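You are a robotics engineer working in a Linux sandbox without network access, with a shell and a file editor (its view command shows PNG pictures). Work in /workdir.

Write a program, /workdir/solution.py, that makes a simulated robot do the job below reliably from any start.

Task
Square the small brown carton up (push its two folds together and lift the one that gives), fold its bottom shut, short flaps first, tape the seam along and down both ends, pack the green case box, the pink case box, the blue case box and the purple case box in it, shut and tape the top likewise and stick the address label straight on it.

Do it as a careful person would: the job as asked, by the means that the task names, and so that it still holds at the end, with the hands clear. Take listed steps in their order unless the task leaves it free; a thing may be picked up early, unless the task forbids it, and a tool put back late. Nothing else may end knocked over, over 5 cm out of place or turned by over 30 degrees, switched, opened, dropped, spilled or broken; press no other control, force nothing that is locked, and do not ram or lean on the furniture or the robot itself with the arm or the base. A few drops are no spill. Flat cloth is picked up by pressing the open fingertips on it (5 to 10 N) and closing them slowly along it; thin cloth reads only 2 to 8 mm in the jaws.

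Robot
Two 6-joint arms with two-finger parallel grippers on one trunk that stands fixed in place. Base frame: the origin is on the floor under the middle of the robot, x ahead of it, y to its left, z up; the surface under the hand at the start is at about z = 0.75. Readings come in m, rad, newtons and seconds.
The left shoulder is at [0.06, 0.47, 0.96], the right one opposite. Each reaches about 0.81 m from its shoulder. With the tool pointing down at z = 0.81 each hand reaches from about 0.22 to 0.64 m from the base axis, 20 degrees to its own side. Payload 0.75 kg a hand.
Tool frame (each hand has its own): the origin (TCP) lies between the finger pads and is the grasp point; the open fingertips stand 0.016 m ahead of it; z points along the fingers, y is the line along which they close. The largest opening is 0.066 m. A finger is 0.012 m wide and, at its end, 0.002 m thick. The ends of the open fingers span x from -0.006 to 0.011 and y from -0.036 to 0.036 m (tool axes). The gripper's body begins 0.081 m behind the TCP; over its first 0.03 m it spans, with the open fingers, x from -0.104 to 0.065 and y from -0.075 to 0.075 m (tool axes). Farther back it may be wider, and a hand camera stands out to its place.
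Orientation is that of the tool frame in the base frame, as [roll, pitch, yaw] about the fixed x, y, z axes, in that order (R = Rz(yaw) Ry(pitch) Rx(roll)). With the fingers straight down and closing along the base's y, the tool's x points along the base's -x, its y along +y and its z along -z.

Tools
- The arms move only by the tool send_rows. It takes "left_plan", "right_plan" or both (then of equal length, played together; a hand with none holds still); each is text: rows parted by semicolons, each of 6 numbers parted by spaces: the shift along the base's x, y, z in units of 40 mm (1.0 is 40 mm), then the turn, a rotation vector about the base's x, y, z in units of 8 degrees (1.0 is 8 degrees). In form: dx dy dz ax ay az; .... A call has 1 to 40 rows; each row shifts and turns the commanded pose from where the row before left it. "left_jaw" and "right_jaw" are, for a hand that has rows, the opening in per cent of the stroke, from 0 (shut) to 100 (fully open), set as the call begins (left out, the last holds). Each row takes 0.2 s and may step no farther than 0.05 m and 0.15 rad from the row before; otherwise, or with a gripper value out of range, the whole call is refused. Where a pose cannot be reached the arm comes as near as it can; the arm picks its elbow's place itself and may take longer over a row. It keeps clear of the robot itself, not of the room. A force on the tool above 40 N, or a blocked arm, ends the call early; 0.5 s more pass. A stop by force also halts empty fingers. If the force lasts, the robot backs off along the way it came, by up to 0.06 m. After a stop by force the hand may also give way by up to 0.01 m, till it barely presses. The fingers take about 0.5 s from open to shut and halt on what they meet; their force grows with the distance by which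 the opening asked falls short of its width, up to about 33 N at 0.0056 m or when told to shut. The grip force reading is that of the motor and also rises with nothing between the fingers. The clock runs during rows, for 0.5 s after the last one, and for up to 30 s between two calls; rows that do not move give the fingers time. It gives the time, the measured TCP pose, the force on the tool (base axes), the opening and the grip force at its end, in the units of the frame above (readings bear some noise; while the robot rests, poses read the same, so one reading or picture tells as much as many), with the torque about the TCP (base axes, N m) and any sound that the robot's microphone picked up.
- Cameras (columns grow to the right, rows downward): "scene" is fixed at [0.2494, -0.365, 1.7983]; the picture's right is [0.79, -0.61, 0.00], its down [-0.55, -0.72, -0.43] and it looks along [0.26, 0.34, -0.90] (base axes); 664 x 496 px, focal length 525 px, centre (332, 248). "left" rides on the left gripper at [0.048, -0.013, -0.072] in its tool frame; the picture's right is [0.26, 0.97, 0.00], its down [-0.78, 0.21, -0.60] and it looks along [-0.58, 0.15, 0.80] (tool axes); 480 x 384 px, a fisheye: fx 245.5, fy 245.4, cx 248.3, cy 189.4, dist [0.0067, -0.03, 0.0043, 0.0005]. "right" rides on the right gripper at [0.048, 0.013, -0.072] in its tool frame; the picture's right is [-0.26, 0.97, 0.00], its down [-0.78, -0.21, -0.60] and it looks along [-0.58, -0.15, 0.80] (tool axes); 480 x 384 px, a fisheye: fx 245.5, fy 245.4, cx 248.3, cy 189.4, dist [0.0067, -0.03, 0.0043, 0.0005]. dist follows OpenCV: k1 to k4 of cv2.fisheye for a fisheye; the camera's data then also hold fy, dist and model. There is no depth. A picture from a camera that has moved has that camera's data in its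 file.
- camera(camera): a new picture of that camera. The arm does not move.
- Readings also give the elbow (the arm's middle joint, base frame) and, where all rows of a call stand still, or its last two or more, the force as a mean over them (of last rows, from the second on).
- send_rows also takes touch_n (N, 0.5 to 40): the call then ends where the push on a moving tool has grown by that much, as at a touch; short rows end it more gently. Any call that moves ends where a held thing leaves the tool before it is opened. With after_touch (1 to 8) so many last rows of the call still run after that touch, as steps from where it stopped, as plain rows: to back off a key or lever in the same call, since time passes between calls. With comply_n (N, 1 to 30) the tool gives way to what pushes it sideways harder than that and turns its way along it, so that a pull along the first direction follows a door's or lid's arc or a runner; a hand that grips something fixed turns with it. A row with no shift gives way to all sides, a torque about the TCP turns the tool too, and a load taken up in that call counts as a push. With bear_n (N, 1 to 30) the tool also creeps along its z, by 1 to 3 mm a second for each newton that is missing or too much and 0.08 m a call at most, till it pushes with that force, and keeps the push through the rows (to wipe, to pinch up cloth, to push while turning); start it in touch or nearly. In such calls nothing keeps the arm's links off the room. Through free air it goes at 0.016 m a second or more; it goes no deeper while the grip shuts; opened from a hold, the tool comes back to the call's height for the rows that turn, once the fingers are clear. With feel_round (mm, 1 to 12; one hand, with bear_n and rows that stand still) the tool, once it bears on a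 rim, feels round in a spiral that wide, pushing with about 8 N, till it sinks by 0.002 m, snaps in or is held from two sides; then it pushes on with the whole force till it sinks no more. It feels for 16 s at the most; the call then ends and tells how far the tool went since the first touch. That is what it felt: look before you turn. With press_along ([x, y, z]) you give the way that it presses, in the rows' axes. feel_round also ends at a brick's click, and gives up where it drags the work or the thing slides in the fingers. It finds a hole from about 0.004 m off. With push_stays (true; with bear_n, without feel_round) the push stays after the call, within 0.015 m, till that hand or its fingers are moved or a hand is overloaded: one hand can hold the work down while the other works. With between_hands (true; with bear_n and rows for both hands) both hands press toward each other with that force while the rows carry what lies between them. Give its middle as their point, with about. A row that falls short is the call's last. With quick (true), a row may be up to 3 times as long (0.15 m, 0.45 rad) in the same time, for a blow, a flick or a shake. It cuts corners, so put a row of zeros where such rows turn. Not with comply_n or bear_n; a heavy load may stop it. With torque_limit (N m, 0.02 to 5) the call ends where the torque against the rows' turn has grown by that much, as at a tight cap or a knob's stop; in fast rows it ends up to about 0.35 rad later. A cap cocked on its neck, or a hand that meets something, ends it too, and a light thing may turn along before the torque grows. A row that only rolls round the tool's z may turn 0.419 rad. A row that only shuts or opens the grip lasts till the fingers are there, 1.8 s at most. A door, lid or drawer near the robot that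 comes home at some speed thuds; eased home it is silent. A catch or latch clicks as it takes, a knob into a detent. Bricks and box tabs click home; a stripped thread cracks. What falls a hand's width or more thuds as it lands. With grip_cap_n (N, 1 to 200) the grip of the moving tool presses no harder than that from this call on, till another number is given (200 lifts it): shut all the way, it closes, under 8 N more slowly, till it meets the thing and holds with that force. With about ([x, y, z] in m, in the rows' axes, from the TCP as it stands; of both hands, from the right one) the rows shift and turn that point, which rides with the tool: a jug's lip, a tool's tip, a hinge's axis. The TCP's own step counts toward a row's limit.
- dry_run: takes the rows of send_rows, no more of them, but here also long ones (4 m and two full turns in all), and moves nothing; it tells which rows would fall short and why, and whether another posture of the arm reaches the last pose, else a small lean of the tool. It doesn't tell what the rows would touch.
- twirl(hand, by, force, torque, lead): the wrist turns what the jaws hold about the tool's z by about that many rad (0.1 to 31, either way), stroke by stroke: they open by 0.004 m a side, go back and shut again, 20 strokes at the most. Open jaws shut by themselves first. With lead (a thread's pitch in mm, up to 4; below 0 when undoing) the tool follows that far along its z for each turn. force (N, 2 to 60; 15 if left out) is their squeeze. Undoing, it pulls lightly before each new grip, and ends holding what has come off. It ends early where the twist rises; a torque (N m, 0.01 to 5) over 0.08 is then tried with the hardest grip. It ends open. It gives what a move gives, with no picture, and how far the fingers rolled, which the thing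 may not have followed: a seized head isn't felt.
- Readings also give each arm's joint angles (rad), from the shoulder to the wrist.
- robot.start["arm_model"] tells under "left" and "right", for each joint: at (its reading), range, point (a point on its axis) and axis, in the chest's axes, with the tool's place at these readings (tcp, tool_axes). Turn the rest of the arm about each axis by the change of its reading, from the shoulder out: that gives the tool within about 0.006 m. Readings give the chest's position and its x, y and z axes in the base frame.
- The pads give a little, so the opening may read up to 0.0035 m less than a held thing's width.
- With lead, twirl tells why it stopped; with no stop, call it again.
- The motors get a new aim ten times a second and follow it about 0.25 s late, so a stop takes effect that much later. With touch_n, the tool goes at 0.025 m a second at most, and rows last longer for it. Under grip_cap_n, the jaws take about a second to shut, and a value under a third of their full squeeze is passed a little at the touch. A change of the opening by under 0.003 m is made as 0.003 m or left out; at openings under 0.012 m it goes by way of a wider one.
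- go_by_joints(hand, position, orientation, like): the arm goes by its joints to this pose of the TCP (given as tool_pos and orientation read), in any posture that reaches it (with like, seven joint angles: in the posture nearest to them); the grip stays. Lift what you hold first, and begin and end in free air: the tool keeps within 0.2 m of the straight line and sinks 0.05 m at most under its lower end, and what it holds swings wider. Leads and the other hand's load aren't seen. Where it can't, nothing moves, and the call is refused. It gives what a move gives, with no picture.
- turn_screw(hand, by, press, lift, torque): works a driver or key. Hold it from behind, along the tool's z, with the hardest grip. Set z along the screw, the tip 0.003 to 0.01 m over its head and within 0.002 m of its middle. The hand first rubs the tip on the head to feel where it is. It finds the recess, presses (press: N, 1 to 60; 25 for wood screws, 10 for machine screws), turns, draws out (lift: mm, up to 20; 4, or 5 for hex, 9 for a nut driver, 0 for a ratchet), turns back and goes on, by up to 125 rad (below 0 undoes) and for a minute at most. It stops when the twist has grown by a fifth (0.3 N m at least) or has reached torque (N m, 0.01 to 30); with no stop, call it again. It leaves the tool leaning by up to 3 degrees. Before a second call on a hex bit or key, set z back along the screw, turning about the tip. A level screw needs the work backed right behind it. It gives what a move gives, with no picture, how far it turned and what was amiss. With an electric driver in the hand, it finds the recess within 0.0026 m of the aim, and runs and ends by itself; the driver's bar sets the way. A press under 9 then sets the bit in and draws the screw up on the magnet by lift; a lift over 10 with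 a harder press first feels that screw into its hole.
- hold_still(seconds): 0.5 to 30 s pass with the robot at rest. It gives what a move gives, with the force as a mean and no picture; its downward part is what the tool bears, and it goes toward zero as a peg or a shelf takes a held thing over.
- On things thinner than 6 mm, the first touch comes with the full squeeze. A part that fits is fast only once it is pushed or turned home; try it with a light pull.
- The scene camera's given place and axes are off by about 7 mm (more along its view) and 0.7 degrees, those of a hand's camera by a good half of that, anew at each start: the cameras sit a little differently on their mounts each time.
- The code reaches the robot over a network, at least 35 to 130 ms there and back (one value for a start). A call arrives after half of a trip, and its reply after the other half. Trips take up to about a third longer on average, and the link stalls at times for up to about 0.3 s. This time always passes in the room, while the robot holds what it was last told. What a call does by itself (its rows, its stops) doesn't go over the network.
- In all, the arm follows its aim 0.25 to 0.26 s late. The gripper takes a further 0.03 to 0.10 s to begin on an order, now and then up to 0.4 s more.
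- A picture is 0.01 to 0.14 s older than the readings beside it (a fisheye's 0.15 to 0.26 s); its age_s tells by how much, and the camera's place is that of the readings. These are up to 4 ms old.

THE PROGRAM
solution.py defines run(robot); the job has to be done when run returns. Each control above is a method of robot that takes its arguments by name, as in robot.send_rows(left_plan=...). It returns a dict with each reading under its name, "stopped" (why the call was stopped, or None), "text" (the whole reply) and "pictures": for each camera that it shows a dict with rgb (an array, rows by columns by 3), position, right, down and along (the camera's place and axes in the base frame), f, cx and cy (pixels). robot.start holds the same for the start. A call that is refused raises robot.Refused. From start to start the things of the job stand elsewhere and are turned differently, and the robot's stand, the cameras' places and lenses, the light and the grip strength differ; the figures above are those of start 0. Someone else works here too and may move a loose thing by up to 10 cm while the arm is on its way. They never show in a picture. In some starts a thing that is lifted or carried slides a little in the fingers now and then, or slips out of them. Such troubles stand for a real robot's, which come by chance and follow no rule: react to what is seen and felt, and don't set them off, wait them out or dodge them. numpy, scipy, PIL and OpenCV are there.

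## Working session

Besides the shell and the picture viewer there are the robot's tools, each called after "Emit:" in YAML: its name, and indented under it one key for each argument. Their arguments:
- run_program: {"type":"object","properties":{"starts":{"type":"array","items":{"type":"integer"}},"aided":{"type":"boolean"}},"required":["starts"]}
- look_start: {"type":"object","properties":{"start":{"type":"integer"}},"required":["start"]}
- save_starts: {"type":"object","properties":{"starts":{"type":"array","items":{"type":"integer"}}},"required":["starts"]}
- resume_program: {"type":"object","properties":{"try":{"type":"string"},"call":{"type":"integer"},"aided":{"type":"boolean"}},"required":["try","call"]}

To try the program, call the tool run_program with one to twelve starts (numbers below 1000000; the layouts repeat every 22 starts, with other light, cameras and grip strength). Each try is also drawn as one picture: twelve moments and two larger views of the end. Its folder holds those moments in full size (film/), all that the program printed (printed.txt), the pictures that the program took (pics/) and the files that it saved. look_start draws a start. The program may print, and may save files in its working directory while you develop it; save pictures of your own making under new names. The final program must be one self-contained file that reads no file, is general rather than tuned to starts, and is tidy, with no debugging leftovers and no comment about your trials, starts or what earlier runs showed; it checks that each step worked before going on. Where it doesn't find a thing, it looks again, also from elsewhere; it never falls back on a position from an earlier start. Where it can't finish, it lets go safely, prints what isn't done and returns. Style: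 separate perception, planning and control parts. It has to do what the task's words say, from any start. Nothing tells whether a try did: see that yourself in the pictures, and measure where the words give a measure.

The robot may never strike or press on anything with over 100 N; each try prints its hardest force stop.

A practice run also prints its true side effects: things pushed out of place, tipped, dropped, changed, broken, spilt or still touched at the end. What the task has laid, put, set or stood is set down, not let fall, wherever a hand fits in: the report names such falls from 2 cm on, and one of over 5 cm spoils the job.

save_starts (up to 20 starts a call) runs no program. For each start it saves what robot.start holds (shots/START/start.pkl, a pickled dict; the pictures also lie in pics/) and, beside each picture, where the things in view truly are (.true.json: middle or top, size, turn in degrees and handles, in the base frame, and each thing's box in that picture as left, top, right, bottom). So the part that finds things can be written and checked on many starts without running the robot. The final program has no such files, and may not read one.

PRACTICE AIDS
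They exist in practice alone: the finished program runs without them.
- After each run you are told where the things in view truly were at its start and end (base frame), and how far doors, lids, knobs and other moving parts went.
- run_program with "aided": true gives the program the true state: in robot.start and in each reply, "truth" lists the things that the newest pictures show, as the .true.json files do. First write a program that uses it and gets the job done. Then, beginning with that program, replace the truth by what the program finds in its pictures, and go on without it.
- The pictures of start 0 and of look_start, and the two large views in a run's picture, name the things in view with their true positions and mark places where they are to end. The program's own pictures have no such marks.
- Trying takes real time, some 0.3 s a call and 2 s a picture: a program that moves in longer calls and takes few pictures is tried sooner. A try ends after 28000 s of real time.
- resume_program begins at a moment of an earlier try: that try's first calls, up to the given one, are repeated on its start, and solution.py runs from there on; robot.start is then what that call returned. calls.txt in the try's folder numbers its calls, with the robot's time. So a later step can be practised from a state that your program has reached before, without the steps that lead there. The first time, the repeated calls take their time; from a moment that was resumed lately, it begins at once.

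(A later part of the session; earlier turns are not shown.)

```bash
cd /workdir && cat final/y_job.py final/e_control.py
```

```text
# ======================================================================================
# The job
# ======================================================================================

MOST_TRIES = 10
# How far the short flaps are bent in; at the top the boxes are under them.
SHORT_BEND = {'bottom': 137, 'top': 124}


class Job:
    """Chooses each step from how things stand, so that a step that went wrong is simply chosen again."""

    def __init__(self, robot):
        self.world = World()
        self.body = Body(robot, self.world)
        self.scout = Scout(self.body)
        self.boxes, self.erecting, self.folding, self.taping, self.labelling = [
            kind(self.body, self.scout) for kind in (Boxes, Erecting, Folding, Taping, Labelling)]
        self.tries, self.upset = collections.Counter(), False

    def _opening(self, carton):
        if carton.shear > -9:
            return 'stand', self.erecting.stand_up
        if near := self.boxes.in_way(0.56):
            return 'clear ' + near[0], lambda: self.boxes.clear_away(near)
        if carton.is_flat and self.tries['flat'] < 4 and self.erecting.better_place():
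            return 'flat', self.erecting.place_flat
        if far := self.boxes.in_way():
            return 'clear ' + far[0], lambda: self.boxes.clear_away(far)
        return 'square', self.erecting.square

    def _at(self, station, name, step):
        """The step, unless the carton has first to be brought to the station."""
        if self.erecting.stands_at(station):
            return name, step
        return 'slide to ' + name, lambda: self.erecting.slide(station)

    def _closing(self, carton, end):
        if carton.upper[[LEFT, RIGHT]].min() < 60:
            return self._at(FOLDING_STATION, end + ' short', lambda: self.folding.short_flaps(SHORT_BEND[end]))
        if carton.upper[NEAR] < 26:
            return self._at(FOLDING_STATION, end + ' fork', self.folding.bend_near_flap)
        if carton.upper[[NEAR, FAR]].min() < 44:
            return self._at(FOLDING_STATION, end + ' long', self.folding.long_flaps)
        return self._at(TAPING_STATION, end + ' tape', lambda: self.taping.tape(end))

    def _on_carton(self):
        """The next step for the carton, or None."""
        carton, sealed = Carton(self.world['carton']), self.taping.sealed
        if carton.roll:
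            return ('flip', self.erecting.turn_over) if sealed else self._opening(carton)
        end = 'top' if carton.lower.min() > 45 else 'bottom'
        if astray := self.boxes.in_way():
            return 'clear ' + astray[0], lambda: self.boxes.clear_away(astray)
        for colour in COLOURS:
            if end == 'top' and colour not in self.boxes.packed:
                return self._at(PACKING_STATION, colour, lambda: self.boxes.pack(colour))
        if end not in self.taping.taped:
            return self._closing(carton, end)
        if end not in sealed:
            return end + ' inspect', lambda: self.taping.inspect(end)
        if end == 'bottom':
            return self._at(PACKING_STATION, 'flip', self.erecting.turn_over)
        if self.body.arms['left'].load is not None:
            return 'label', self.labelling.stick
        if not self.labelling.laid:
            return self._at(TAPING_STATION, 'peel', self.labelling.take)
        return ('label inspect', self.labelling.inspect) if self.labelling.skew is None else None

    def next_step(self):
        """The name and the action of what is to be done now, or None when nothing is left."""
        if self.upset:
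            return 'recover', self.recover
        if not self.scout.surveyed:
            return 'survey', self.scout.survey
        step = self._on_carton()
        needs_gun = step is not None and step[0] in ('bottom tape', 'top tape')
        if self.body.arms['right'].load is not None:
            return step if needs_gun else ('gun back', self.taping.put_gun)
        return ('gun', self.taping.take_gun) if needs_gun or 'gun' in self.world.fallen else step

    def _hands_off(self):
        for hand in HANDS:
            self.boxes.back_off(hand)

    def recover(self):
        """Takes the hands off what they touch, and finds out how things stand."""
        self._hands_off()
        self.boxes.set_down_held()
        if self.scout.surveyed:
            self.scout.take_stock()
            self.boxes.look_inside()
            for name in sorted(self.scout.lying - set(self.world.things)):
                self.scout.search(name)
        self.upset = False

    def attempt(self, name, step):
        self.tries[name] += 1
        try:
            step()
        except (Trouble, self.body.robot.Refused, ArithmeticError, LookupError, ValueError) as trouble:
            print(f'Trouble at "{name}": {trouble}')
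            self.upset = True

    def undone(self):
        skew = self.labelling.skew
        done = {'squaring the carton': 'carton' in self.world and Carton(self.world['carton']).shear > -9,
                **{f'shutting and taping the {end}': end in self.taping.sealed for end in ('bottom', 'top')},
                **{f'packing the {colour} box': colour in self.boxes.packed for colour in COLOURS},
                'putting the tape gun back': 'gun' in self.scout.lying - self.world.fallen,
                'sticking the label on straight': skew is not None and abs(skew) < MOST_SKEW}
        return [what for what, is_done in done.items() if not is_done]

    def leave(self):
        """Puts down whatever is still held, and takes the hands out of the way."""
        if self.upset:
            self.attempt('hands off', self._hands_off)
        self.attempt('box down', self.boxes.set_down_held)
        for arm in self.body.arms.values():
            if arm.load is not None and arm.load.name not in COLOURS:
                self.attempt('put back', self.taping.put_gun if arm.load.name == 'gun' else self.labelling.put_back)
            self.attempt('park', functools.partial(self.scout.park, arm.hand))

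    def work(self):
        while (step := self.next_step()) and self.tries[step[0]] < MOST_TRIES * (3 if step[0] == 'recover' else 1):
            self.attempt(*step)
        self.leave()
        print('Not done: ' + ', '.join(self.undone()) if self.undone() else 'The job is done.')


def run(robot):
    Job(robot).work()
# ======================================================================================
# Control: soft joints with sag and friction, and the cameras
# ======================================================================================

ROW_TIME = 0.2
STIFFNESS = np.array([170, 200, 350, 70, 300, 20.0])
SAG = np.array([0, 3.9, 1.5, 15, 7, 0]) * 1e-3
PLAY = np.array([2.2, 10, 6.8, 2.2, 4, 2.2]) * 1e-3
PLAY_UNDER_LOAD = np.array([0, 1.25, 0, 0, 0, 0]) * 1e-3
MOST_TRIM = np.array([0.01] * 3 + [0.07] * 3)


class Halt(Trouble):
    """The robot ended a move early."""


class Arm:
    """One arm: its true joint angles as wanted and as read, and the pose that the robot aims at."""

    def __init__(self, hand, world):
        self.hand, self.world = hand, world
        self.reading = self.goal = self.aim = self.anchor = None
        self.push, self.side, self.trim = np.zeros(3), np.ones(6), np.zeros(6)
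        self.opening = self.gap = WIDE
        self.load = None

    @property
    def joints(self):
        return self.reading + self.world.offsets(self.hand)

    @property
    def pose(self):
        return fk(self.hand, self.joints)

    @property
    def wanted(self):
        return fk(self.hand, self.goal)

    @property
    def lag(self):
        """How far the hand is off its wanted place."""
        return self.pose[0] - self.wanted[0]

    def balls(self, opening=None):
        balls = hand_balls(self.hand, self.gap if opening is None else opening)
        return balls if self.load is None else np.vstack([balls, placed_balls(self.load.balls, self.load.pose)])

    def rest_here(self):
        """After a stop the robot aims at the pose that it reads."""
        self.goal = self.anchor = self.joints
        self.aim, self.push, self.trim = fk(self.hand, self.reading), np.zeros(3), np.zeros(6)

    def aim_for(self, q, push):
        """The pose to command so that the arm gets to q and pushes with that force there."""
        (at, axes), points, joint_axes = chain(self.hand, q)

        def torque(place, force):
            return (np.cross(joint_axes, place - points) * force).sum(1)

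        elbow, wrist = points[2:4]
        weight = (torque(0.3 * points[1] + 0.7 * elbow, -7.8 * Z) * (np.arange(6) < 2)
                  + torque((elbow + wrist) / 2, -7.4 * Z) * (np.arange(6) < 3)
                  + torque(wrist + axes @ [-0.008, 0, 0.085], -7.4 * Z))
        if self.load is None:
            target = q + torque(at + axes[:, 2] * TIP, push) / STIFFNESS
        else:
            target = q + (torque(at + axes @ self.load.pose[0], push)
                          + torque(at + axes @ self.load.middle, self.load.weight * Z)) / STIFFNESS
        moved = (target - self.anchor) * self.side
        self.side = np.where(moved < -0.0015, -self.side, self.side)
        self.anchor = np.where((moved > 0) | (moved < -0.0015), target, self.anchor)
        lead = self.side * (PLAY + PLAY_UNDER_LOAD * np.abs(weight)) - SAG * weight
        at, axes = fk(self.hand, target + lead - self.world.offsets(self.hand))
        return at + self.trim[:3], turn(self.trim[3:]) @ axes

    def leg(self, step, speed, spin):
        """For a step, given as joint angles or as (place, axes[, push]): its count of rows, and its points."""
        start, pose, pushed = self.goal, self.wanted, self.push
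        straight = isinstance(step, tuple)
        end = step[:2] if straight else fk(self.hand, step)
        push = np.array(step[2], float) if straight and len(step) > 2 else np.zeros(3)
        far, angle = norm(end[0] - pose[0]), norm(rotvec(end[1] @ pose[1].T))
        if not straight:
            change = np.abs(step - start)
            far, angle = max(far, change[:3].max() * 0.4), max(angle, change.max())

        def point(share):
            q = nearest(self.hand, between(pose, end, share), self.goal) if straight else start + (step - start) * share
            if q is None or np.abs(q - self.goal).max() > 1.0:
                raise Trouble(f'the {self.hand} arm cannot follow its way')
            self.goal, self.push = q, pushed + (push - pushed) * share
            return self.aim_for(q, self.push)

        time = max(far / speed, math.degrees(angle) / spin, norm(push - pushed) / 25)
        return max(1, math.ceil(time / ROW_TIME - 1e-6)), point


class Load:
    """A held thing: its pose in the tool's frame, its shape, the balls that wrap it, and its weight.
    `rest` are joint angles at which it can be held out of the way."""

    def __init__(self, name, pose, shape, balls, weight, rest=None):
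        self.name, self.pose, self.shape, self.balls, self.weight, self.rest = name, pose, shape, balls, weight, rest

    @property
    def middle(self):
        return self.pose[0] + self.pose[1] @ self.balls[:, :3].mean(0)


class Body:
    """Both arms and the cameras."""

    def __init__(self, robot, world):
        self.robot, self.world = robot, world
        self.arms = {hand: Arm(hand, world) for hand in HANDS}
        self.heard, self.adrift = '', set(HANDS)
        self._read(robot.start)
        for arm in self.arms.values():
            arm.rest_here()

    def _read(self, reply):
        for hand, arm in self.arms.items():
            arm.reading = np.delete(np.array(reply[f'{hand}_joint angles'], float), 2)
            arm.gap = reply[f'{hand}_finger_gap']
        self.heard += str(reply.get('heard') or '')

    def _send(self, aims, openings, options):
        """Sends each hand through its list of commanded poses. Card that merely brushes past both fingers
        makes the robot stop as for a lost load; the move then goes on from there."""
        arms, last = [self.arms[hand] for hand in aims], [self.arms[hand].aim for hand in aims]
        rows, short = [], set()
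        for k, poses in enumerate(zip(*aims.values())):
            steps = np.array([np.r_[(p - q) / 0.04, rotvec(R @ S.T) / math.radians(8)]
                              for (p, R), (q, S) in zip(poses, last)])
            parts = math.ceil(max(np.linalg.norm(steps.reshape(-1, 3), axis=1).max() / 1.04, 1e-3))
            rows, last = rows + [(k, steps / parts)] * parts, poses
        for hand, opening in openings.items():
            self.arms[hand].opening = opening
            options = {**options, f'{hand}_jaw': min(100.0, 100 * opening / WIDE)}
        for first in range(0, len(rows), 40):
            plans = {f'{hand}_plan': '; '.join(' '.join(f'{v:.5f}' for v in steps[i])
                                               for _, steps in rows[first:first + 40])
                     for i, hand in enumerate(aims)}
            reply = self.robot.send_rows(**plans, **options)
            self._read(reply)
            short.update(hand for hand in aims if f'{hand} hand out of reach' in reply['text'])
            if not reply['stopped']:
                continue
            self.adrift.update(aims)
            brushed = re.search(r'row (\d+) \((left|right) hand\): the held thing left', reply['stopped'])
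            if not brushed or self.arms[brushed[2]].load is not None:
                for arm in arms:
                    arm.rest_here()
                raise Halt(reply['stopped'])
            for arm in arms:
                arm.aim = fk(arm.hand, arm.reading)
            k = rows[min(first + int(brushed[1]), len(rows)) - 1][0]
            return self._send({hand: poses[k:] for hand, poses in aims.items()}, openings, options)
        for arm, pose in zip(arms, last):
            arm.aim = arm.aim_for(arm.joints, arm.push) if arm.hand in short else pose
        self.adrift |= short

    def move(self, speed=0.06, spin=30, jaws=None, rest=0, grip=None, **ways):
        """Takes the hands through their steps together. `jaws` are openings; `rest` is a time at the end."""
        ways = {hand: way if isinstance(way, list) else [way] for hand, way in ways.items()}
        arms = [self.arms[hand] for hand in HANDS if hand in ways or hand in (jaws or {})]
        before = [(arm.goal, arm.push, arm.side, arm.anchor) for arm in arms]
        aims = {arm.hand: [] for arm in arms}
        try:
            for k in range(max(map(len, ways.values()), default=0)):
                legs = {hand: self.arms[hand].leg(way[k], speed, spin) for hand, way in ways.items() if k < len(way)}
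                count = max(rows for rows, _ in legs.values())
                for arm, share in itertools.product(arms, np.arange(1, count + 1) / count):
                    so_far = aims[arm.hand]
                    so_far.append(legs[arm.hand][1](share) if arm.hand in legs else (so_far or [arm.aim])[-1])
        except Trouble:
            for arm, state in zip(arms, before):
                arm.goal, arm.push, arm.side, arm.anchor = state
            raise
        for arm in arms:
            aims[arm.hand] += (aims[arm.hand] or [arm.aim])[-1:] * max(round(rest / ROW_TIME), not ways)
        self._send(aims, jaws or {}, {} if grip is None else {'grip_cap_n': grip})

    def settle(self, *hands, within=0.0015, tries=3):
        """In free air: takes out what the hands are still off their wanted poses."""
        for _ in range(tries):
            aims = {}
            for arm in (self.arms[hand] for hand in hands):
                (at, axes), (want_at, want_axes) = arm.pose, arm.wanted
                if norm(tip_of(arm.pose) - tip_of(arm.wanted)) > within or norm(rotvec(axes @ want_axes.T)) > 0.015:
                    short = arm.goal - arm.joints
                    arm.side = np.where(np.abs(short) > 0.003, np.sign(short), arm.side)
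                    missing = np.r_[want_at - at, rotvec(want_axes @ axes.T)]
                    arm.trim = np.clip(arm.trim + 0.8 * missing, -MOST_TRIM, MOST_TRIM)
                    aims[arm.hand] = [arm.aim_for(arm.goal, arm.push)]
            if not aims:
                return
            self._send(aims, {}, {})

    def room(self, hand, without=(), opening=None):
        """The room as the hand finds it now, but for the named things or the other arm."""
        arm, other = self.arms[hand], self.arms[OTHER[hand]]
        shapes = [self.world.shape(name) for name in self.world.things if name not in without]
        other_arm = None if other.hand in without else arm_balls(other.hand, other.joints, other.balls())
        top = None if arm.load is None else arm.load.pose[1][:, 2]
        return Room(hand, arm.balls(opening), shapes, self.world.wall, other_arm, top)

    def _by_joints(self, hand, q):
        """Has the robot itself take the arm to q by its joints, after which its aim is known. Tells whether it did."""
        arm = self.arms[hand]
        place, axes = arm.aim_for(q, np.zeros(3))
        try:
            reply = self.robot.go_by_joints(hand=hand, position=place.tolist(), like=np.insert(q, 2, 0).tolist(),
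                                            orientation=Rotation.from_matrix(axes).as_euler('xyz').tolist())
        except self.robot.Refused:
            return False
        self._read(reply)
        if reply['stopped']:
            arm.rest_here()
            raise Halt(reply['stopped'])
        arm.goal, arm.aim, arm.push = q, (place, axes), np.zeros(3)
        self.adrift.discard(hand)
        return True

    def travel(self, hand, goal, opening=None):
        """Takes a hand through free air to those joint angles. Rows cannot lead the wrist through its straight
        position, so that part of the way is gone by the joints."""
        arm, jaws = self.arms[hand], None if opening is None else {hand: opening}
        speed, spin = (0.16, 36) if arm.load is None else (0.1, 25)
        for _ in range(3):
            room = self.room(hand, opening=max(arm.gap, opening or 0))
            way, arm.trim = [arm.goal, *free_way(room, arm.goal, goal)], np.zeros(6)
            if hand in self.adrift and room.clearance(arm.joints) > 0.03:
                self._by_joints(hand, arm.goal)
            steps = []
            for a, b in zip(way, way[1:]):
                if a[4] * b[4] < 0:
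                    before, after = (a + (b - a) * np.clip((a[4] - side * np.sign(a[4])) / (a[4] - b[4]), 0, 1)
                                     for side in (0.3, -0.3))
                    self.move(speed, spin, jaws, **{hand: steps + [before]})
                    self._by_joints(hand, after)
                    steps = []
                steps.append(b)
            self.move(speed, spin, jaws, **{hand: steps})
            off = arm.joints - goal
            if abs(goal[4]) < 0.3:
                off[[3, 5]] = off[3] + off[5]
            if np.abs(off).max() < 0.25:
                return
            arm.goal = arm.anchor = arm.joints
        raise Trouble(f'the {hand} arm did not get where it was sent')

    def approach(self, hand, make, options, opening=None, least=0.004, **room):
        """Chooses among the options and goes to the first pose of the best. Gives that option's arguments."""
        arguments, q, _ = choose(self.room(hand, opening=opening, **room), make, options, self.arms[hand].goal, least)
        self.travel(hand, q, opening)
        return arguments

    def listen(self):
        """The sounds since this was last asked."""
        heard, self.heard = self.heard, ''
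        return heard

    def wait(self, seconds):
        self._read(self.robot.hold_still(seconds=seconds))

    def view(self, camera):
        picture = self.robot.camera(camera=camera)['pictures'][camera]
        return self.world.view(camera, picture, self.arms[camera].reading if camera in HANDS else None)
```

```bash
cd /workdir && cat final/d_planning.py final/f_looking.py
```

```text
# ======================================================================================
# Planning: hand poses, and ways that keep clear of the room
# ======================================================================================

TIP = 0.016
WIDE = 0.066
# How far the wrist may be from the shoulder: at work, and where a run of poses begins.
REACH, FREE_REACH = 0.588, 0.596
FURNITURE = Shape.joined([Shape.block((-0.13, 0, 0.73), (0.60, 1.6, 0.20)),
                          Shape.block((-0.35, 0, 1.3), (0.2, 0.2, 1.0)),
                          Shape.block((0.90, -0.2, 0.88), (0.24, 1.0, 0.27))])
GUN_BALLS = np.array([[*GUN_ROLL + rz(a) @ X * 0.03, 0.033] for a in range(0, 360, 60)]
                     + [[x, 0.034, 0, 0.018] for x in np.arange(-0.28, -0.16, 0.025)]
                     + [[x, y, z, 0.014] for x, y in ((0, 0), (-0.012, 0.02), (-0.04, 0.015)) for z in (-0.015, 0.015)])


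class NoRoom(Trouble):
    """No way was found for a move."""


def box_balls(width):
    off = (box_size(width)[1:] - BOX[2]) * [0.7, 0.5]
    return np.array([[x, *side * off, 0.022] for x in (-0.033, 0, 0.033) for side in (-1, 1)])


def hand_balls(hand, opening):
    """The hand as balls (x, y, z, radius) in the tool's frame."""
    balls = [(x, y, -0.085, 0.016) for x in (-0.01, 0.01) for y in np.linspace(-0.06, 0.06, 7)]
    balls += [(0, 0, z, 0.036) for z in (-0.125, -0.16, -0.20)]
    balls += [(0.047, -0.013 * SIDE[hand], -0.083, 0.019), (-0.05, 0, -0.118, 0.02)]
    balls += [(-0.085, y, -0.122, 0.026) for y in (-0.008, 0.008)]
    for back in (0.002, 0.011, 0.022, 0.035, 0.050, 0.068):
        radius = 0.001 + 0.19 * back
        balls += [(x * (0.006 + 0.285 * back - radius), y * (opening / 2 + radius), TIP - back, radius)
                  for x in (-1, 1) for y in (-1, 1)]
    return np.array(balls)


def hand_gap(hand, pose, shape, opening, behind=0.01):
    """How near the hand, from so far behind its grasp point on, comes to a shape."""
    balls = hand_balls(hand, opening)
    balls = placed_balls(balls[balls[:, 2] < -behind], pose)
    return (shape.distance(balls[:, :3]) - balls[:, 3]).min()


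def placed_balls(balls, pose):
    return np.column_stack([pose[0] + balls[:, :3] @ pose[1].T, balls[:, 3]])


def arm_balls(hand, q, balls):
    """The hand's balls at these joint angles, and seven more along the forearm and the upper arm."""
    pose, points, _ = chain(hand, q)
    base, elbow, wrist = points[1:4]
    links = [[*elbow + (wrist - elbow) * share, 0.032] for share in (0.82, 0.62, 0.42, 0.2)]
    links += [[*base + (elbow - base) * share, 0.05] for share in (1.0, 0.7, 0.4)]
    return np.vstack([placed_balls(balls, pose), links])


def gaps(balls, others):
    """How far each ball is from the nearest of the others."""
    return (cdist(balls[:, :3], others[:, :3]) - others[:, 3]).min(1) - balls[:, 3]


class Room:
    """What an arm, with these balls for its hand and load, has to keep clear of. `wall` is the least y that is free.
    `top` is the direction in the tool's frame of the load's upper side, which may not be turned down."""

    def __init__(self, hand, balls, shapes, wall, other_arm=None, top=None):
        self.hand, self.balls, self.wall, self.other_arm, self.top = hand, balls, wall, other_arm, top
        self.shape = Shape.joined([FURNITURE, *shapes])

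    def clearance(self, q):
        if self.top is not None and fk(self.hand, q)[1][2] @ self.top < -0.2:
            return -1.0
        balls = arm_balls(self.hand, q, self.balls)
        least = (self.shape.distance(balls[:, :3]) - balls[:, 3]).min()
        outer = balls[:len(self.balls)][np.hypot(self.balls[:, 0], self.balls[:, 1]) > 0.045]
        least = min(least, gaps(outer, balls[-7:]).min() + 0.015,
                    (balls[:, 1:3] - balls[:, 3:] - [self.wall, TABLE]).min())
        if self.other_arm is not None:
            least = min(least, gaps(balls, self.other_arm).min() - 0.008)
        return least


def clear_options(hand, make, options, shapes, opening, least=0.004, behind=0.01):
    """Those options at whose poses the hand keeps clear of the shapes, one for each pose; tight ones cost more."""
    kept = []
    for cost, *arguments in options:
        gap = min(hand_gap(hand, pose[:2], shape, opening, behind) for pose, shape in zip(make(*arguments), shapes))
        if gap >= least:
            kept.append((cost + max(0, 1 - (gap - least) / 0.01), *arguments))
    return kept


def with_tip(tip, axes, across=0.0):
    """The pose that has its fingertip there; `across` picks a point off the middle, along the tool's y."""
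    return np.array(tip) - axes @ [0, across, TIP], axes


def tip_of(pose):
    return pose[0] + pose[1][:, 2] * TIP


def pointing(way, pitch, roll=0):
    """Axes of a hand that points along a level direction, pitched down; unrolled, its jaws close level."""
    return frame(way * cos(pitch) - Z * sin(pitch), np.cross(Z, way)) @ rz(roll)


def between(a, b, share):
    return a[0] + (b[0] - a[0]) * share, turn(rotvec(b[1] @ a[1].T) * share) @ a[1]


def nearest(hand, pose, q):
    """The joint angles for a pose that lie nearest to q, or None."""
    return min(ik(hand, pose[:2]), key=lambda found: np.abs(found - q).sum(), default=None)


def strain(hand, q):
    """From 0 up: how near joint angles come to their limits, to a straight wrist and to full reach."""
    to_limit = min((q - JOINT_MIN).min(), (JOINT_MAX - q).min())
    return (max(0, 1 - to_limit / 0.3) ** 2 + max(0, 1 - abs(q[4]) / 0.4) ** 2
            + max(0, (stretch(hand, fk(hand, q)) - 0.54) / 0.06) ** 2)


def postures(hand, poses):
    """Every run of joint angles that follows the poses without a jump."""
    dense = [poses[0][:2]]
    for a, b in zip(poses, poses[1:]):
        count = math.ceil(max(norm(b[0] - a[0]) / 0.04, norm(rotvec(b[1] @ a[1].T)) / 0.25, 1e-3))
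        dense += [between(a, b, (k + 1) / count) for k in range(count)]
    if stretch(hand, dense[0]) > FREE_REACH or any(stretch(hand, pose) > REACH for pose in dense[1:]):
        return
    for first in ik(hand, dense[0]):
        run = [first]
        for pose in dense[1:]:
            q = nearest(hand, pose, run[-1])
            if q is None or np.abs(q - run[-1]).max() > 0.9:
                break
            run.append(q)
        else:
            yield run


def choose(room, make, options, now, least=0.004, roomy=0.02, laziness=0.06):
    """Each option is a cost and the arguments from which `make` makes poses. Gives the arguments of the
    best one that the arm can follow in the clear, the joint angles with which it begins, and its whole cost."""
    hand = room.hand
    runs = [(cost + 2 * max(strain(hand, q) for q in run) + laziness * np.abs(run[0] - now).sum(), run, arguments)
            for cost, *arguments in options for run in postures(hand, make(*arguments))]
    best, result = np.inf, None
    for cost, run, arguments in sorted(runs, key=lambda r: r[0]):
        if cost >= best:
            break
        clearance = min(room.clearance(q) for q in run)
        cost += 2 * max(0, 1 - (clearance - least) / roomy) ** 2
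        if clearance >= least and cost < best:
            best, result = cost, (arguments, run[0], cost)
    if result is None:
        raise NoRoom(f'the {hand} hand has no room for the next move')
    return result


def free_way(room, start, goal, margin=0.025):
    """Joint angles to pass on the way from start to goal. Near either end less than the margin will do."""
    hand, rng = room.hand, np.random.default_rng(0)
    ends = [(fk(hand, q), min(margin, room.clearance(q))) for q in (start, goal)]

    def clear(a, b):
        count = math.ceil(max((np.abs(b - a) * [6, 6, 5, 2, 2, 1.5]).max() / 0.2, 1))
        for q in np.linspace(a, b, count + 1)[rng.permutation(count + 1)]:
            at = fk(hand, q)[0]
            if room.clearance(q) < min([margin] + [c + 0.2 * norm(at - pose[0]) for pose, c in ends]) - 0.002:
                return False
        return True

    stops = [start, goal]
    for (pose, _), q in zip(ends, (start, goal)):
        for back, up in ((0, 0.025), (0, 0.07), (0.06, 0), (0.05, 0.14), (0.12, 0.04)):
            stops.append(nearest(hand, shifted(pose, Z * up - pose[1][:, 2] * back), q))
    stops = stops[:2] + [q for q in stops[2:] if q is not None and stretch(hand, fk(hand, q)) < REACH]
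    for extra in (0, 25, 60):
        for _ in range(extra):
            q = start + (goal - start) * rng.random() + rng.normal(size=6) * [0.35, 0.35, 0.35, 0.3, 0.4, 0.3]
            q = np.clip(q - [0, 0.25, 0.1, 0, 0, 0], JOINT_MIN + 0.1, JOINT_MAX - 0.1)
            if room.clearance(q) > margin and stretch(hand, fk(hand, q)) < 0.58:
                stops.append(q)
        length = cdist(stops, stops, 'minkowski', w=[4, 4, 3, 1, 1, 0.4])
        queue, done = [(length[0, 1], 0.0, (0,))], set()
        while queue:
            _, gone, way = heapq.heappop(queue)
            if way[-1] in done or (len(way) > 1 and not clear(stops[way[-2]], stops[way[-1]])):
                continue
            if way[-1] == 1:
                return [stops[i] for i in way[1:]]
            done.add(way[-1])
            for i in set(range(len(stops))) - done:
                further = gone + length[way[-1], i] + 0.1
                heapq.heappush(queue, (further + length[i, 1], further, way + (i,)))
    raise NoRoom(f'the {hand} arm finds no free way')


def looking(hand, target, distance, bearing, elevation, roll=0):
    """The pose from which the hand's camera sees the target clear of the fingers, from that bearing."""
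    sight = unit([-0.33, 0.09 * SIDE[hand], 0.94])
    towards = pointing(-rz(bearing) @ X, elevation, roll)
    axes = towards @ frame(sight, Y).T
    return target - towards[:, 2] * distance - axes @ [0.048, -0.013 * SIDE[hand], -0.072], axes


# ======================================================================================
# Looking about
# ======================================================================================

PARKED = {'left': np.array([-0.05, -0.6, 1.8, 0, 1.7, 0]), 'right': np.array([-0.15, -0.6, 1.8, 0, 1.7, 0])}
# Views over the table: x and y of the spot looked at, then the camera's distance, bearing, elevation and roll.
ROUND = {'left': [(0.46, 0.22, 0.40, 150, 70, 0), (0.60, 0.10, 0.42, 160, 48, 25), (0.42, -0.04, 0.40, 95, 48, -30),
                  (0.42, 0.14, 0.36, 70, 66, -35), (0.46, 0.06, 0.38, 175, 58, 45)],
         'right': [(0.50, -0.48, 0.42, 180, 68, 0), (0.60, -0.16, 0.42, 200, 48, -25), (0.42, -0.04, 0.40, 265, 48, 30),
                   (0.44, -0.24, 0.36, 290, 66, 35), (0.48, -0.40, 0.38, 160, 58, -45)]}
OVER_THE_SIDE = (0.44, 0.52, 0.36, 180, 72, 0)
LYING_DOUBT = np.array([0.004, 0.004, 0, 3, 0, 0])


class Scout:
    """Takes the pictures that keep the estimate up to date. `lying` names the things that lie on the table."""

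    def __init__(self, body):
        self.body, self.world, self.lying, self.view = body, body.world, set(BUILD), None
        self.surveyed = False

    def look(self, camera, sought=None):
        """Takes in a picture, looks in it for things that aren't where they were, and gives the verdicts."""
        self.view = self.body.view(camera)
        verdict = self.world.learn(self.view)
        lost = [name for name in sorted(self.lying)
                if name not in self.world or (verdict[name] is False and (camera == 'scene' or name == sought))]
        trusted = camera == 'scene' or self.surveyed or any(verdict.values())
        if trusted and sum(self.world.find(self.view, name) for name in lost):
            verdict = self.world.learn(self.view)
        if verdict.get('gun') and not self.surveyed:
            self.world.wall = self.world['gun'][1] - WALL_BEYOND_GUN
        return verdict

    def park(self, *hands):
        for arm in (self.body.arms[hand] for hand in hands):
            rest = PARKED[arm.hand] if arm.load is None else arm.load.rest
            if rest is not None and np.abs(arm.goal - rest).max() > 0.01:
                self.body.travel(arm.hand, rest)

    def look_from(self, hand, x, y, distance, bearing, elevation, roll, height=TABLE, sought=None):
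        def make(more, steeper):
            return [looking(hand, np.array([x, y, height]), distance + more, bearing, elevation + steeper, roll)]

        options = [(10 * more + 0.02 * abs(steeper), more, steeper)
                   for more in (0, 0.04, 0.09) for steeper in (0, -10, 10)]
        try:
            self.body.approach(hand, make, options, WIDE, least=0.03)
        except NoRoom:
            return {}
        self.body.move(rest=0.4, jaws={hand: WIDE})
        return self.look(hand, sought)

    def survey(self):
        """Finds all things, and learns from them how the cameras and the joints are off."""
        self.park(*HANDS)
        self.look('scene')
        for _ in range(2):
            for hand in HANDS:
                for spot in ROUND[hand]:
                    self.look_from(hand, *spot)
                self.park(hand)
            self.look('scene')
            missing = [name for name in BUILD if name not in self.world]
            if not missing and max(self.world.unsure(hand) for hand in HANDS) < 1.0:
                break
        if missing:
            raise Trouble('not found: ' + ', '.join(missing))
        self.surveyed = True

    def sees(self, name, doubt, *cameras):
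        """Doubts a thing's numbers anew and tells whether any of the cameras finds it there."""
        self.world.expect(name, self.world[name], doubt)
        return any([self.look(camera, name).get(name) for camera in cameras])

    def locate(self, name, doubt=LYING_DOUBT):
        """Makes sure where a thing is: from above, then with free hands out of the way, then with their cameras."""
        if self.sees(name, doubt, 'scene'):
            return
        self.park(*HANDS)
        if self.sees(name, 2.5 * np.array(doubt), 'scene'):
            return
        self.search(name)

    def search(self, name):
        """Looks all over the table for a thing: from above, and then with the free hands' cameras."""
        if name != 'carton':
            self.world.forget(name)
            if self.look('scene').get(name):
                return
        for hand in [hand for hand in HANDS if self.body.arms[hand].load is None]:
            spots = [OVER_THE_SIDE] * (hand == 'left' and name in COLOURS) + ROUND[hand]
            seen = any(self.look_from(hand, *spot, sought=name).get(name) for spot in spots)
            self.park(hand)
            if seen and self.look('scene').get(name) is not False:
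                return
        raise Trouble(f'not found: {name}')

    def _from_sides(self):
        """Has each free hand look at the carton from its own side. Gives the views."""
        views = []
        for hand in [hand for hand in HANDS if self.body.arms[hand].load is None]:
            x, y, height = Carton(self.world['carton']).middle
            if self.look_from(hand, x, y, 0.34, 118 * SIDE[hand], 38, 0, height + 0.03):
                views.append(self.view)
        return views

    def examine(self, doubt):
        """Finds the carton from above, and then looks at it from the sides. Gives the views."""
        self.locate('carton', np.maximum(doubt, carton_doubt(place=0.025, yaw=6)))
        return [self.view] + self._from_sides()

    def verify(self, expected, doubt):
        """Takes the hands off the carton and makes sure from above that it is in the expected state, and where."""
        self.world.expect('carton', expected.numbers, doubt)
        self.park(*HANDS)
        best, fitted = self.world.recognise([self.body.view('scene')], expected.after_mishap(), 0.015)
        if np.abs(fitted[best].numbers - expected.numbers).max() > 25:
            raise Trouble('the carton has not come out as it should')
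        self.locate('carton', doubt)

    def take_stock(self):
        """After trouble: finds out where the carton is and in what state."""
        self.park(*HANDS)
        world, doubt = self.world, carton_doubt(place=0.008, yaw=3)
        states = Carton(world['carton']).after_mishap()
        views = [self.body.view('scene')]
        best, fitted = world.recognise(views, states, 0.04)
        world.expect('carton', fitted[best].numbers, doubt)
        states = [state.but(place=found.middle[:2], yaw=found.yaw) for state, found in zip(states, fitted)]
        best, fitted = world.recognise(views + self._from_sides(), states, 0.01)
        world.expect('carton', fitted[best].numbers, doubt)
        self.park(*HANDS)
        self.look('scene')
```

```bash
cd /workdir && cat final/k_label.py tools/dev.py; cat tools/sum.sh
```

```text
# ======================================================================================
# The steps: the address label
# ======================================================================================

PINCH = np.array([PINCH_DEPTH - LABEL[0] / 2, 0, 0])
PINCH_PITCH = 22
LABEL_ASIDE = 0.042
LAYING_HEIGHTS = (0.11, 0.055, 0.012)
MOST_SKEW = 8
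HANGING_DOUBT = (0.003, 0.003, 0.001, 3, 1, 5)
STUCK_DOUBT = (0.008, 0.006, 0.0005, 0.3, 0.3, 5)
LABEL_BALLS = np.array([[x, y, -0.5 * (x + 0.05), 0.02] for x in (-0.03, 0, 0.03) for y in (-0.02, 0.02)])


def label_grip(roll, skew):
    """The tool's pose in the label's frame: one finger over and one under the end that overhangs the feeder."""
    return with_tip(PINCH, pointing(rz(skew) @ X, PINCH_PITCH, roll))


def label_hold(roll, skew):
    """The tool's pose at which a label that was pinched so hangs straight ahead, with neither side lower."""
    return with_tip(PINCH, ry(PINCH_PITCH) @ pointing(rz(skew) @ X, 0, roll))


class Labelling(Skill):
    """Peels the label off its feeder with the left hand and sticks it on the carton."""

    def __init__(self, body, scout):
        super().__init__(body, scout)
        self.laid, self.skew = False, None

    def _to_label(self, *grip):
        place, axes = label_pose(self.world['feeder'])
        pinch = compose((place, axes), label_grip(*grip))
        return [backed(pinch, 0.07), backed(pinch, 0.03), pinch,
                *[shifted(pinch, axes @ [-back, 0, up]) for back, up in ((0.01, 0.012), (0.05, 0.04), (0.10, 0.085))]]

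    def _pinches(self):
        """The ways to pinch the label from which it can be laid, each with its cost."""
        room, found = self.body.room('left', ['carton', 'feeder', 'right'], 0), []

        def laying(*grip):
            return [compose(self._label_at(height), label_hold(*grip)) for height in LAYING_HEIGHTS]

        for roll, skew in itertools.product((90, -90), range(-45, 31, 5)):
            with contextlib.suppress(NoRoom):
                q = choose(room, self._to_label, [(0, roll, skew)], PARKED['left'])[1]
                cost = choose(room, laying, [(0, roll, skew)], q, laziness=0.15)[2]
                found.append((abs(skew) / 10 + 3 * cost, roll, skew))
        return found

    def take(self):
        body, arm = self.body, self.arms['left']
        self.scout.examine(self.doubt)
        grip = body.approach('left', self._to_label, self._pinches(), 0.03, without=['feeder'])
        before = self.world['feeder']
        seen = self.scout.sees('feeder', LYING_DOUBT / 2, 'left', 'scene')
        if not seen or norm((self.world['feeder'] - before)[:2]) > 0.015:
            return self.scout.locate('feeder')
        poses = self._to_label(*grip)
        body.move(left=poses[1])
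        body.settle('left')
        body.move(0.03, left=poses[2])
        body.settle('left')
        body.move(jaws={'left': 0}, grip=200, rest=0.8)
        arm.load = Load('label', inverse(label_hold(*grip)), hanging_label(), LABEL_BALLS, 0)
        for pose in poses[3:]:
            body.move(0.03, left=pose)
        self._hover()
        if label_on_feeder(body.view('scene'), self.world['feeder']):
            arm.load = None
            raise Trouble('the label was not peeled off')

    def put_back(self):
        """Lets go of the label over its feeder."""
        poses = [self.holding('left', shifted(label_pose(self.world['feeder']), Z * height)) for height in (0.09, 0.02)]
        self.body.approach('left', lambda: poses, [(0,)], without=['feeder'])
        self.body.move(0.03, left=poses[1])
        self.arms['left'].load = None
        self.body.move(jaws={'left': 0.014}, left=backed(poses[1], 0.05))

    def _label_at(self, height, back=0.0):
        """The label with its pinched end so high over its place. While the drooping far end rests
        on the carton, the pinched end comes down along an arc about it."""
        carton, free = self.carton, LABEL[0] - PINCH_DEPTH
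        ahead = free - math.sqrt(free ** 2 - min(height, 0.055) ** 2)
        return carton.at(back - ahead, LABEL_ASIDE, TOP + height), rz(carton.yaw - 90)

    def _laying(self, height, back=0.0):
        return self.holding('left', self._label_at(height, back))

    def _hover(self):
        poses = [self._laying(height) for height in LAYING_HEIGHTS]
        self.body.approach('left', lambda: poses, [(0,)], without=['carton'])

    def _dab(self, along, height, yaw, pitch, force=0.0):
        """The two open right fingertips side by side over the label."""
        carton = self.carton
        axes = pointing(rz(yaw) @ carton.along, pitch)
        return (*with_tip(carton.at(along, LABEL_ASIDE, TOP + height), axes), -Z * force)

    def stick(self):
        body = self.body
        spots = (-0.042, -0.014, 0.014, 0.042)

        def dabbing(*lean):
            return [self._dab(-0.13, 0.06, *lean), *[self._dab(along, 0.01, *lean) for along in spots]]

        self._hover()
        options = [(abs(yaw) / 20 + abs(pitch - 62) / 10, yaw, pitch) for yaw in (0, 15, 30) for pitch in (55, 62, 70)]
        lean = body.approach('right', dabbing, options, 0.048, without=['carton', 'left'])
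        self.confirm()
        body.move(left=self._laying(0.08))
        if not self.check_load('left', 'scene', HANGING_DOUBT, self.carton.shape):
            self.check_load('left', 'right', HANGING_DOUBT, self.carton.shape)
        body.move(0.03, left=self._laying(0.075))
        body.settle('left')
        body.move(0.02, left=[self._laying(height) for height in (0.055, 0.04, 0.025, 0.012)])
        body.settle('left', tries=1)

        def press(along):
            body.move(0.04, right=[self._dab(along, 0.016, *lean), self._dab(along, 0.003, *lean, 8)], rest=0.6)

        body.move(right=self._dab(spots[0], 0.025, *lean))
        body.settle('right', tries=2)
        press(spots[0])
        away = [self._laying(0.012, 0.03), self._laying(0.03, 0.07)]
        self.arms['left'].load, self.laid = None, True
        body.move(jaws={'left': 0.014}, rest=0.6)
        body.move(0.02, left=away)
        self.scout.park('left')
        for before, along in zip(spots, spots[1:]):
            body.move(0.04, right=self._dab(before, 0.016, *lean))
            press(along)
        body.move(0.04, right=self._dab(spots[-1], 0.05, *lean))
        self.scout.park('right')

    def inspect(self):
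        """Finds the label on the carton, from above or else with a hand's camera, and measures how straight it lies."""
        self.scout.locate('carton', self.doubt)
        place, axes = self.carton.at(0, LABEL_ASIDE, TOP), rz(self.carton.yaw - 90)
        for hand in (None, *HANDS):
            if hand is None or self.scout.look_from(hand, *place[:2], 0.28, 150 * SIDE[hand], 70, 0, place[2]):
                view = self.scout.view
                pose = fit_held(view, LABEL_SHAPE, (place, axes), np.zeros(3), STUCK_DOUBT, self.carton.shape)
                if pose is not None:
                    self.skew = heading(axes.T @ pose[1][:, 0])
                    return
        self.laid = not label_on_feeder(self.body.view('scene'), self.world['feeder'])
        raise Trouble('the label is not on the carton')


# ---------------- development hooks ----------------
import pickle as _pk, os as _os, glob as _gl, traceback as _tb, time as _tm, io as _io
np.set_printoptions(precision=3,suppress=True,linewidth=200)
_print=print
def print(*a,**k):
    t=' '.join(map(str,a))
    if DEV.get('mock'): return _print(t)
    open('log.txt','a').write(t+'\n')
    if DEV.get('loud') or t.startswith(('FAILED','Trouble','Not done','END')): _print(t[:260])
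class _Proxy:
    def __init__(s,r,n): s.r=r; s.n=n; s.start=r.start; s.Refused=r.Refused; s.truth={}; s.fresh=[]; s.last=r.start; s.pics=0
    def __getattr__(s,k):
        f=getattr(s.r,k)
        def call(**a):
            s.n+=1; r=f(**a)
            if 'time_s' in r: s.last=r
            if r.get('truth') is not None and k=='camera':
                t=r['truth']; s.fresh=t['things'] if isinstance(t,dict) else t; s.truth.update({x['name']:x for x in s.fresh})
            if r.get('stopped'): print('  #%d STOP %s'%(s.n,str(r['stopped'])[:90]))
            if r.get('heard') and DEV.get('heard',1): print('  #%d heard %s'%(s.n,r['heard']))
            return r
        return call
class _P(_pk.Pickler):
    def persistent_id(s,o):
        if isinstance(o,_Proxy): return 'robot'
        if isinstance(o,View): return 'none'
        if isinstance(o,type) and globals().get(o.__name__) is o: return 'class '+o.__name__
class _U(_pk.Unpickler):
    def persistent_load(s,k): return s.robot if k=='robot' else None if k=='none' else globals()[k[6:]]
def true_carton(fresh):
    T={t['name'][19:]:t for t in fresh if 'carton' in t['name']}; A=[];B=[]
    for n,t in T.items():
        if n.endswith('flap') and 'pivot' in t:
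            s,e=n.split()[:2]; e=1 if e=='top' else -1
            A.append({'front':(0,-.085,.0505*e),'back':(0,.085,.0505*e),'left':(.12,0,.047*e),'right':(-.12,0,.047*e)}[s]); B.append(t['pivot'])
    th=[T[k]['now'] for k in ('left wall','right wall') if k in T]+[180-T[k]['now'] for k in ('back wall',) if k in T]
    fl=lambda e:' '.join('%.0f'%T[k]['now'] if k in T else '?' for k in ['%s %s flap'%(s,e) for s in ('left','front','right','back')])
    o='th %s bot %s top %s'%(th[:1],fl('bottom'),fl('top'))
    if len(A)>2 and th:
        A=np.array(A); A[:,0]-=A[:,1]*cos(th[0]); A[:,1]*=sin(th[0]); B=np.array(B); R=Rotation.align_vectors(B-B.mean(0),A-A.mean(0))[0].as_matrix(); c=B.mean(0)-R@A.mean(0)
        o='%s yaw %.1f t %s '%(np.round(c*1e3).astype(int),math.degrees(math.atan2(-R[0,0],R[1,0])),np.round(R[:,2],2))+o
    elif '' in T: o='front %s yaw %s tilt %s '%(T['']['centre'],T['']['yaw']+90,T['']['tilt'])+(o if th else '')
    return o
def report(job,tag='',shoot=True,things=True):
    p=job.body.robot; w=job.world
    if DEV.get('mock'): return
    if shoot: p.camera(camera='scene')
    if 'carton' in w:
        c=Carton(w['carton']); print('   %s est %s yaw %.1f roll %.0f sh %.1f up %s'%(tag,np.round(c.middle*1e3).astype(int),c.yaw,c.roll,c.shear,np.round(c.upper).astype(int)))
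    if p.fresh:
        print('   %s tru %s'%(tag,true_carton(p.fresh)))
        T={t['name']:t for t in p.fresh}; o=[]
        for n in COLOURS:
            t=T.get(n+' case box')
            if t and n in w: e=w[n][:3]-t['centre']; o.append('%s %.0f %.0f %.0f'%(n[:2],*e[:2]*1e3,wrap(w[n][3]-t['yaw'],180)))
        if things and o: print('   box err',' | '.join(o))
def where(job,tag=''):
    b=job.body; o='   #%d %s'%(b.robot.n,tag); I=lambda v:' '.join('%d'%round(x) for x in v)
    for h,a in b.arms.items():
        if np.abs(a.goal-PARKED[h]).max()>0.01: o+=' |%s tip %s e(%s) F(%s) g%.1f'%(h[0].upper(),I(tip_of(a.pose)*1e3),I((tip_of(a.pose)-tip_of(a.wanted))*1e3),I(b.robot.last[h+'_contact_force']),a.gap*1e3)
    print(o)
def _wrap_moves(job):
    if not DEV.get('trace'): return
    for fn in ('move','settle'):
        def make(f,fn):
            def g(self,*a,**k):
                import sys; fr=sys._getframe(1)
                try: return f(self,*a,**k)
                finally:
                    if job.tracing and fr.f_code.co_name not in ('travel','look_from'):
                        where(job,'%s:%d%s'%(fr.f_code.co_name,fr.f_lineno,fn[0]*(fn!='move')))
                        if DEV.get('truths') and fn=='move' and not DEV.get('mock'):
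                            self.robot.camera(camera=DEV['truths'] if DEV['truths']!=1 else 'scene'); t=true_carton(self.robot.fresh)
                            if t!=getattr(job,'_t',''): print('        ',t)
                            job._t=t
            return g
        setattr(Body,fn,make(getattr(Body,fn),fn))
def _wrap_looks(job):
    f=Scout.look
    def g(self,camera,sought=None):
        v=f(self,camera,sought)
        if DEV.get('looks') or any(x is False and (camera=='scene' or n in (sought,'carton')) for n,x in v.items()): print('   #%d look %s'%(self.body.robot.n,camera),' '.join(n[:3]+{True:'+',False:'!',None:'?'}[x] for n,x in v.items() if DEV.get('looks') or x is False))
        if DEV.get('keep',1) and self.view is not None:
            _pk.dump(({**self.world.__dict__,'rim':None},self.view.given,self.view.fix,camera,{h:a.reading for h,a in self.body.arms.items()}),open('look%03d.pkl'%self.body.robot.n,'wb'))
            img=np.ascontiguousarray(self.view.rgb[...,::-1]); sh=Shape.joined([self.world.shape(n) for n in self.world.things]); e=Edges(self.view,sh,self.view.fix)
            if len(e.panel):
                for p in self.view.project(e.points(sh)): cv2.circle(img,tuple(np.round(p*8).astype(int)),6,(0,0,255),-1,cv2.LINE_AA,3)
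            cv2.imwrite('look%03d.jpg'%self.body.robot.n,img)
        return v
    Scout.look=g
def upgrade(job):
    w=job.world; job.boxes.packed=set(getattr(job.boxes,'packed',())); job.boxes.slots=job.boxes.slots[len(job.boxes.slots)+len(job.boxes.packed)-4:]
    if w.wall==NEAREST_WALL: w.wall=(w['gun'] if 'gun' in w else job.taping.gun_place)[1]-WALL_BEYOND_GUN
    for c in COLOURS:
        if c in w and len(w.things[c][0])==6: w.things[c]=(np.r_[w.things[c][0],.054],w.things[c][1])
    job.taping.taped=set(getattr(job.taping,'taped',())); job.taping.sealed=set(getattr(job.taping,'sealed',()))
    job.labelling.__dict__.setdefault('laid',getattr(job.labelling,'stuck',False))
    l=job.body.arms['right'].load
    if l is not None and l.name=='gun': l.shape=GUN; l.rest=Taping._raised(job.taping.gripped_at)
class _End(BaseException): pass
def run(robot):
    proxy=_Proxy(robot,0); job=Job(proxy)
    if DEV.get('resume'):
        u=_U(open(DEV['resume'],'rb')); u.robot=proxy; proxy.n,name,state=u.load()
        for k,v in state.items():
            if k not in ('attempt','tracing'):
                if k in job.__dict__ and hasattr(v,'__dict__'): v.__dict__.update({a:b for a,b in job.__dict__[k].__dict__.items() if a not in v.__dict__})
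                job.__dict__[k]=v
        upgrade(job)
        if DEV.get('fresh',1): job.tries.clear()
    job.tracing=False; _wrap_moves(job); _wrap_looks(job); plain=Job.attempt; seen=collections.Counter()
    if 'dev_setup' in globals(): dev_setup(job)
    def attempt(self,name,step):
        if name in ('box down','park'): return plain(self,name,step)
        key=name.replace(' ','_'); job.tracing=any(k==key or k==name.split()[-1]==name.replace('top ','').replace('bottom ','') for k in DEV.get('trace') or ()); t0=_tm.process_time()
        if 'dev_'+key in globals(): step=lambda:globals()['dev_'+key](job)
        def told():
            try: step()
            except Exception as e:
                tb=_tb.extract_tb(e.__traceback__); at=' < '.join('%s:%d'%(f.name,f.lineno) for f in tb[:0:-1][:4])
                if not isinstance(e,(Trouble,proxy.Refused)) or DEV.get('mock'): print('FAILED',name,'#%d'%proxy.n,repr(e),at); raise _End
                print('   at #%d'%proxy.n,at); where(job); job.tracing=False; report(job,things=0); job.troubles=getattr(job,'troubles',0)+1
                if job.troubles>DEV.get('troubles',5): print('FAILED',name,'#%d'%proxy.n,repr(e)); raise _End
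                raise
        plain(self,name,told); seen[key]+=1; tag=key+str(seen[key])*(seen[key]>1)
        if not DEV.get('mock'):
            job.tracing=False
            if not job.upset: report(job,things=DEV.get('boxes',0))
            _P(open('ck_%s.pkl'%tag,'wb')).dump((proxy.n,name,{k:v for k,v in job.__dict__.items() if k!='troubles'}))
            print('== %s #%d t%.0f'%(tag,proxy.n,proxy.last['time_s']))
        if DEV.get('until') in (tag,key.split('_')[-1]*(not key.startswith('slide'))): raise _End
    Job.attempt=attempt
    try: job.work(); DEV.get('mock') or print('END #%d t%.0f skew %s'%(proxy.n,proxy.last['time_s'],job.labelling.skew and round(job.labelling.skew,1)))
    except _End: pass
    return job

_tape_on=tape_on
def tape_on(view,carton,face):
    r=_tape_on(view,carton,face); DEV.get('mock') or print('   tape',view.camera,face,None if r is None else round(float(r),3)); return r
_check_load=Skill.check_load
def _cl(self,hand,*a,**k):
    l=self.arms[hand].load; p=l and l.pose; r=_check_load(self,hand,*a,**k)
    if l and (l.name=='label' or DEV.get('loads')): print('   held',l.name,a[:1],r,np.round((inverse(l.pose)[0]-inverse(p)[0])*1e3),np.round(np.degrees(rotvec(p[1].T@l.pose[1])),1))
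    return r
Skill.check_load=_cl
_box_inside=box_inside
def box_inside(view,carton,colour):
    r=_box_inside(view,carton,colour); print('   inside',colour,r); return r
_recognise=World.recognise
def _rec(self,views,states,spread):
    k,c=_recognise(self,views,states,spread)
    if k: print('   recognised',k,len(views),np.round(c[k].numbers[:10],2))
    return k,c
World.recognise=_rec
#!/bin/bash
# sum.sh RUN: the steps of each start in one line
for d in $(ls -d /workdir/runs/$1_start* | sort -V); do echo "-- ${d##*start}"; grep -E "^== |tape (left|right) [02]|Trouble|STOP|recognised|thud|FAILED" $d/log.txt | sed -E 's/ #[0-9]+ t[0-9]+//; s/^== //; s/stopped in row [0-9]+ //; s/; the commanded.*//; s/tape (left|right) [02] //; s/clear_/c_/; s/bottom_/b_/; s/slide_to_/>/; s/the held thing left the tool/left/' | tr '\n' ' ' | tr -s ' '; echo; done
```

```bash
cd /workdir && grep -n -E "==|Trouble|STOP|heard|look|at #" runs/112_start67/log.txt | sed -n 1,200p | awk -F'#' '{print}' | grep -v "heard.*rip" | tail -75 | cut -c1-170; sed -n 965,1003p runs/112_start67/calls.txt | cut -c1-220
```

```text
68:== slide_to_flip #446 t869
70:== flip #476 t929
72:== green #497 t970
74:== pink #520 t1012
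76:== blue #541 t1051
78:== purple #561 t1089
80:== slide_to_top_short #584 t1137
82:== top_short #611 t1192
84:== top_fork #638 t1250
86:== top_long #658 t1306
88:== slide_to_top_tape #688 t1359
89:   #693 look right gun!
91:== gun2 #700 t1381
103:  #799 heard snap
105:== top_tape #804 t1509
107:== gun_back2 #820 t1549
114:== top_inspect #830 t1568
115:   #832 look right gun!
116:   #835 look right gun!
118:== gun3 #842 t1591
130:  #940 heard snap
132:== top_tape2 #945 t1722
134:== gun_back3 #960 t1757
141:== top_inspect2 #970 t1776
142:   #972 look right gun!
143:   #976 look right gun!
145:== gun4 #983 t1800
146:  #1002 STOP stopped in row 2 (right hand): the held thing left the tool; the commanded pose is now the
147:   at #1002 _send:1297 < move:1325 < _roll:2460 < _up_first_wall:2475
150:Trouble at "top tape": stopped in row 2 (right hand): the held thing left the tool; the commanded pose is now the measured one
151:== top_tape3 #1003 t1831
152:   at #1058 search:1511 < recover:2824
155:Trouble at "recover": not found: gun
156:== recover2 #1059 t1922
159:   at #1104 search:1511 < recover:2824
162:Trouble at "recover": not found: gun
163:== recover3 #1105 t1990
166:   at #1150 search:1511 < recover:2824
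169:Trouble at "recover": not found: gun
170:== recover4 #1151 t2059
172:   #1157 look left car!
174:   at #1196 search:1511 < recover:2824
177:Trouble at "recover": not found: gun
178:== recover5 #1197 t2125
180:   #1203 look left car!
181:   at #1242 search:1511 < recover:2824
184:Trouble at "recover": not found: gun
185:== recover6 #1243 t2193
187:   #1249 look left car!
188:   at #1288 search:1511 < recover:2824
191:Trouble at "recover": not found: gun
192:== recover7 #1289 t2262
195:   at #1334 search:1511 < recover:2824
198:Trouble at "recover": not found: gun
199:== recover8 #1335 t2330
201:   #1341 look left car!
202:   at #1380 search:1511 < recover:2824
205:Trouble at "recover": not found: gun
206:== recover9 #1381 t2399
209:   at #1426 search:1511 < recover:2824
212:Trouble at "recover": not found: gun
213:== recover10 #1427 t2468
216:   at #1472 search:1511 < recover:2824
219:Trouble at "recover": not found: gun
220:== recover11 #1473 t2537
222:   #1479 look left car!
224:   at #1518 search:1511 < recover:2824
227:Trouble at "recover": not found: gun
228:== recover12 #1519 t2607
229:   at #1564 search:1511 < recover:2824
232:Trouble at "recover": not found: gun
233:== recover13 #1565 t2678
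235:   #1571 look left car!
236:   at #1610 search:1511 < recover:2824
239:FAILED recover #1611 Trouble('not found: gun')
965 1766.8 s send_rows
966 1767.7 s send_rows
967 1767.8 s camera
968 1772.0 s send_rows
969 1776.0 s send_rows
970 1776.1 s camera
971 1783.6 s send_rows
972 1783.7 s camera
973 1785.7 s camera
974 1787.8 s send_rows
975 1788.5 s send_rows
976 1788.7 s camera
977 1789.2 s camera
978 1791.2 s send_rows
979 1793.0 s send_rows
980 1799.1 s send_rows
981 1800.1 s send_rows
982 1800.2 s camera
983 1800.5 s camera
984 1806.8 s send_rows
985 1806.8 s camera
986 1807.9 s send_rows
987 1808.7 s send_rows
988 1809.5 s send_rows
989 1810.3 s send_rows
990 1813.1 s send_rows
991 1813.1 s camera
992 1820.5 s send_rows
993 1821.5 s send_rows
994 1821.6 s camera
995 1822.8 s send_rows
996 1822.9 s camera
997 1825.4 s send_rows
998 1826.3 s send_rows
999 1827.0 s send_rows
1000 1827.8 s send_rows
1001 1829.2 s send_rows
1002 1830.8 s send_rows
1003 1830.9 s camera
```

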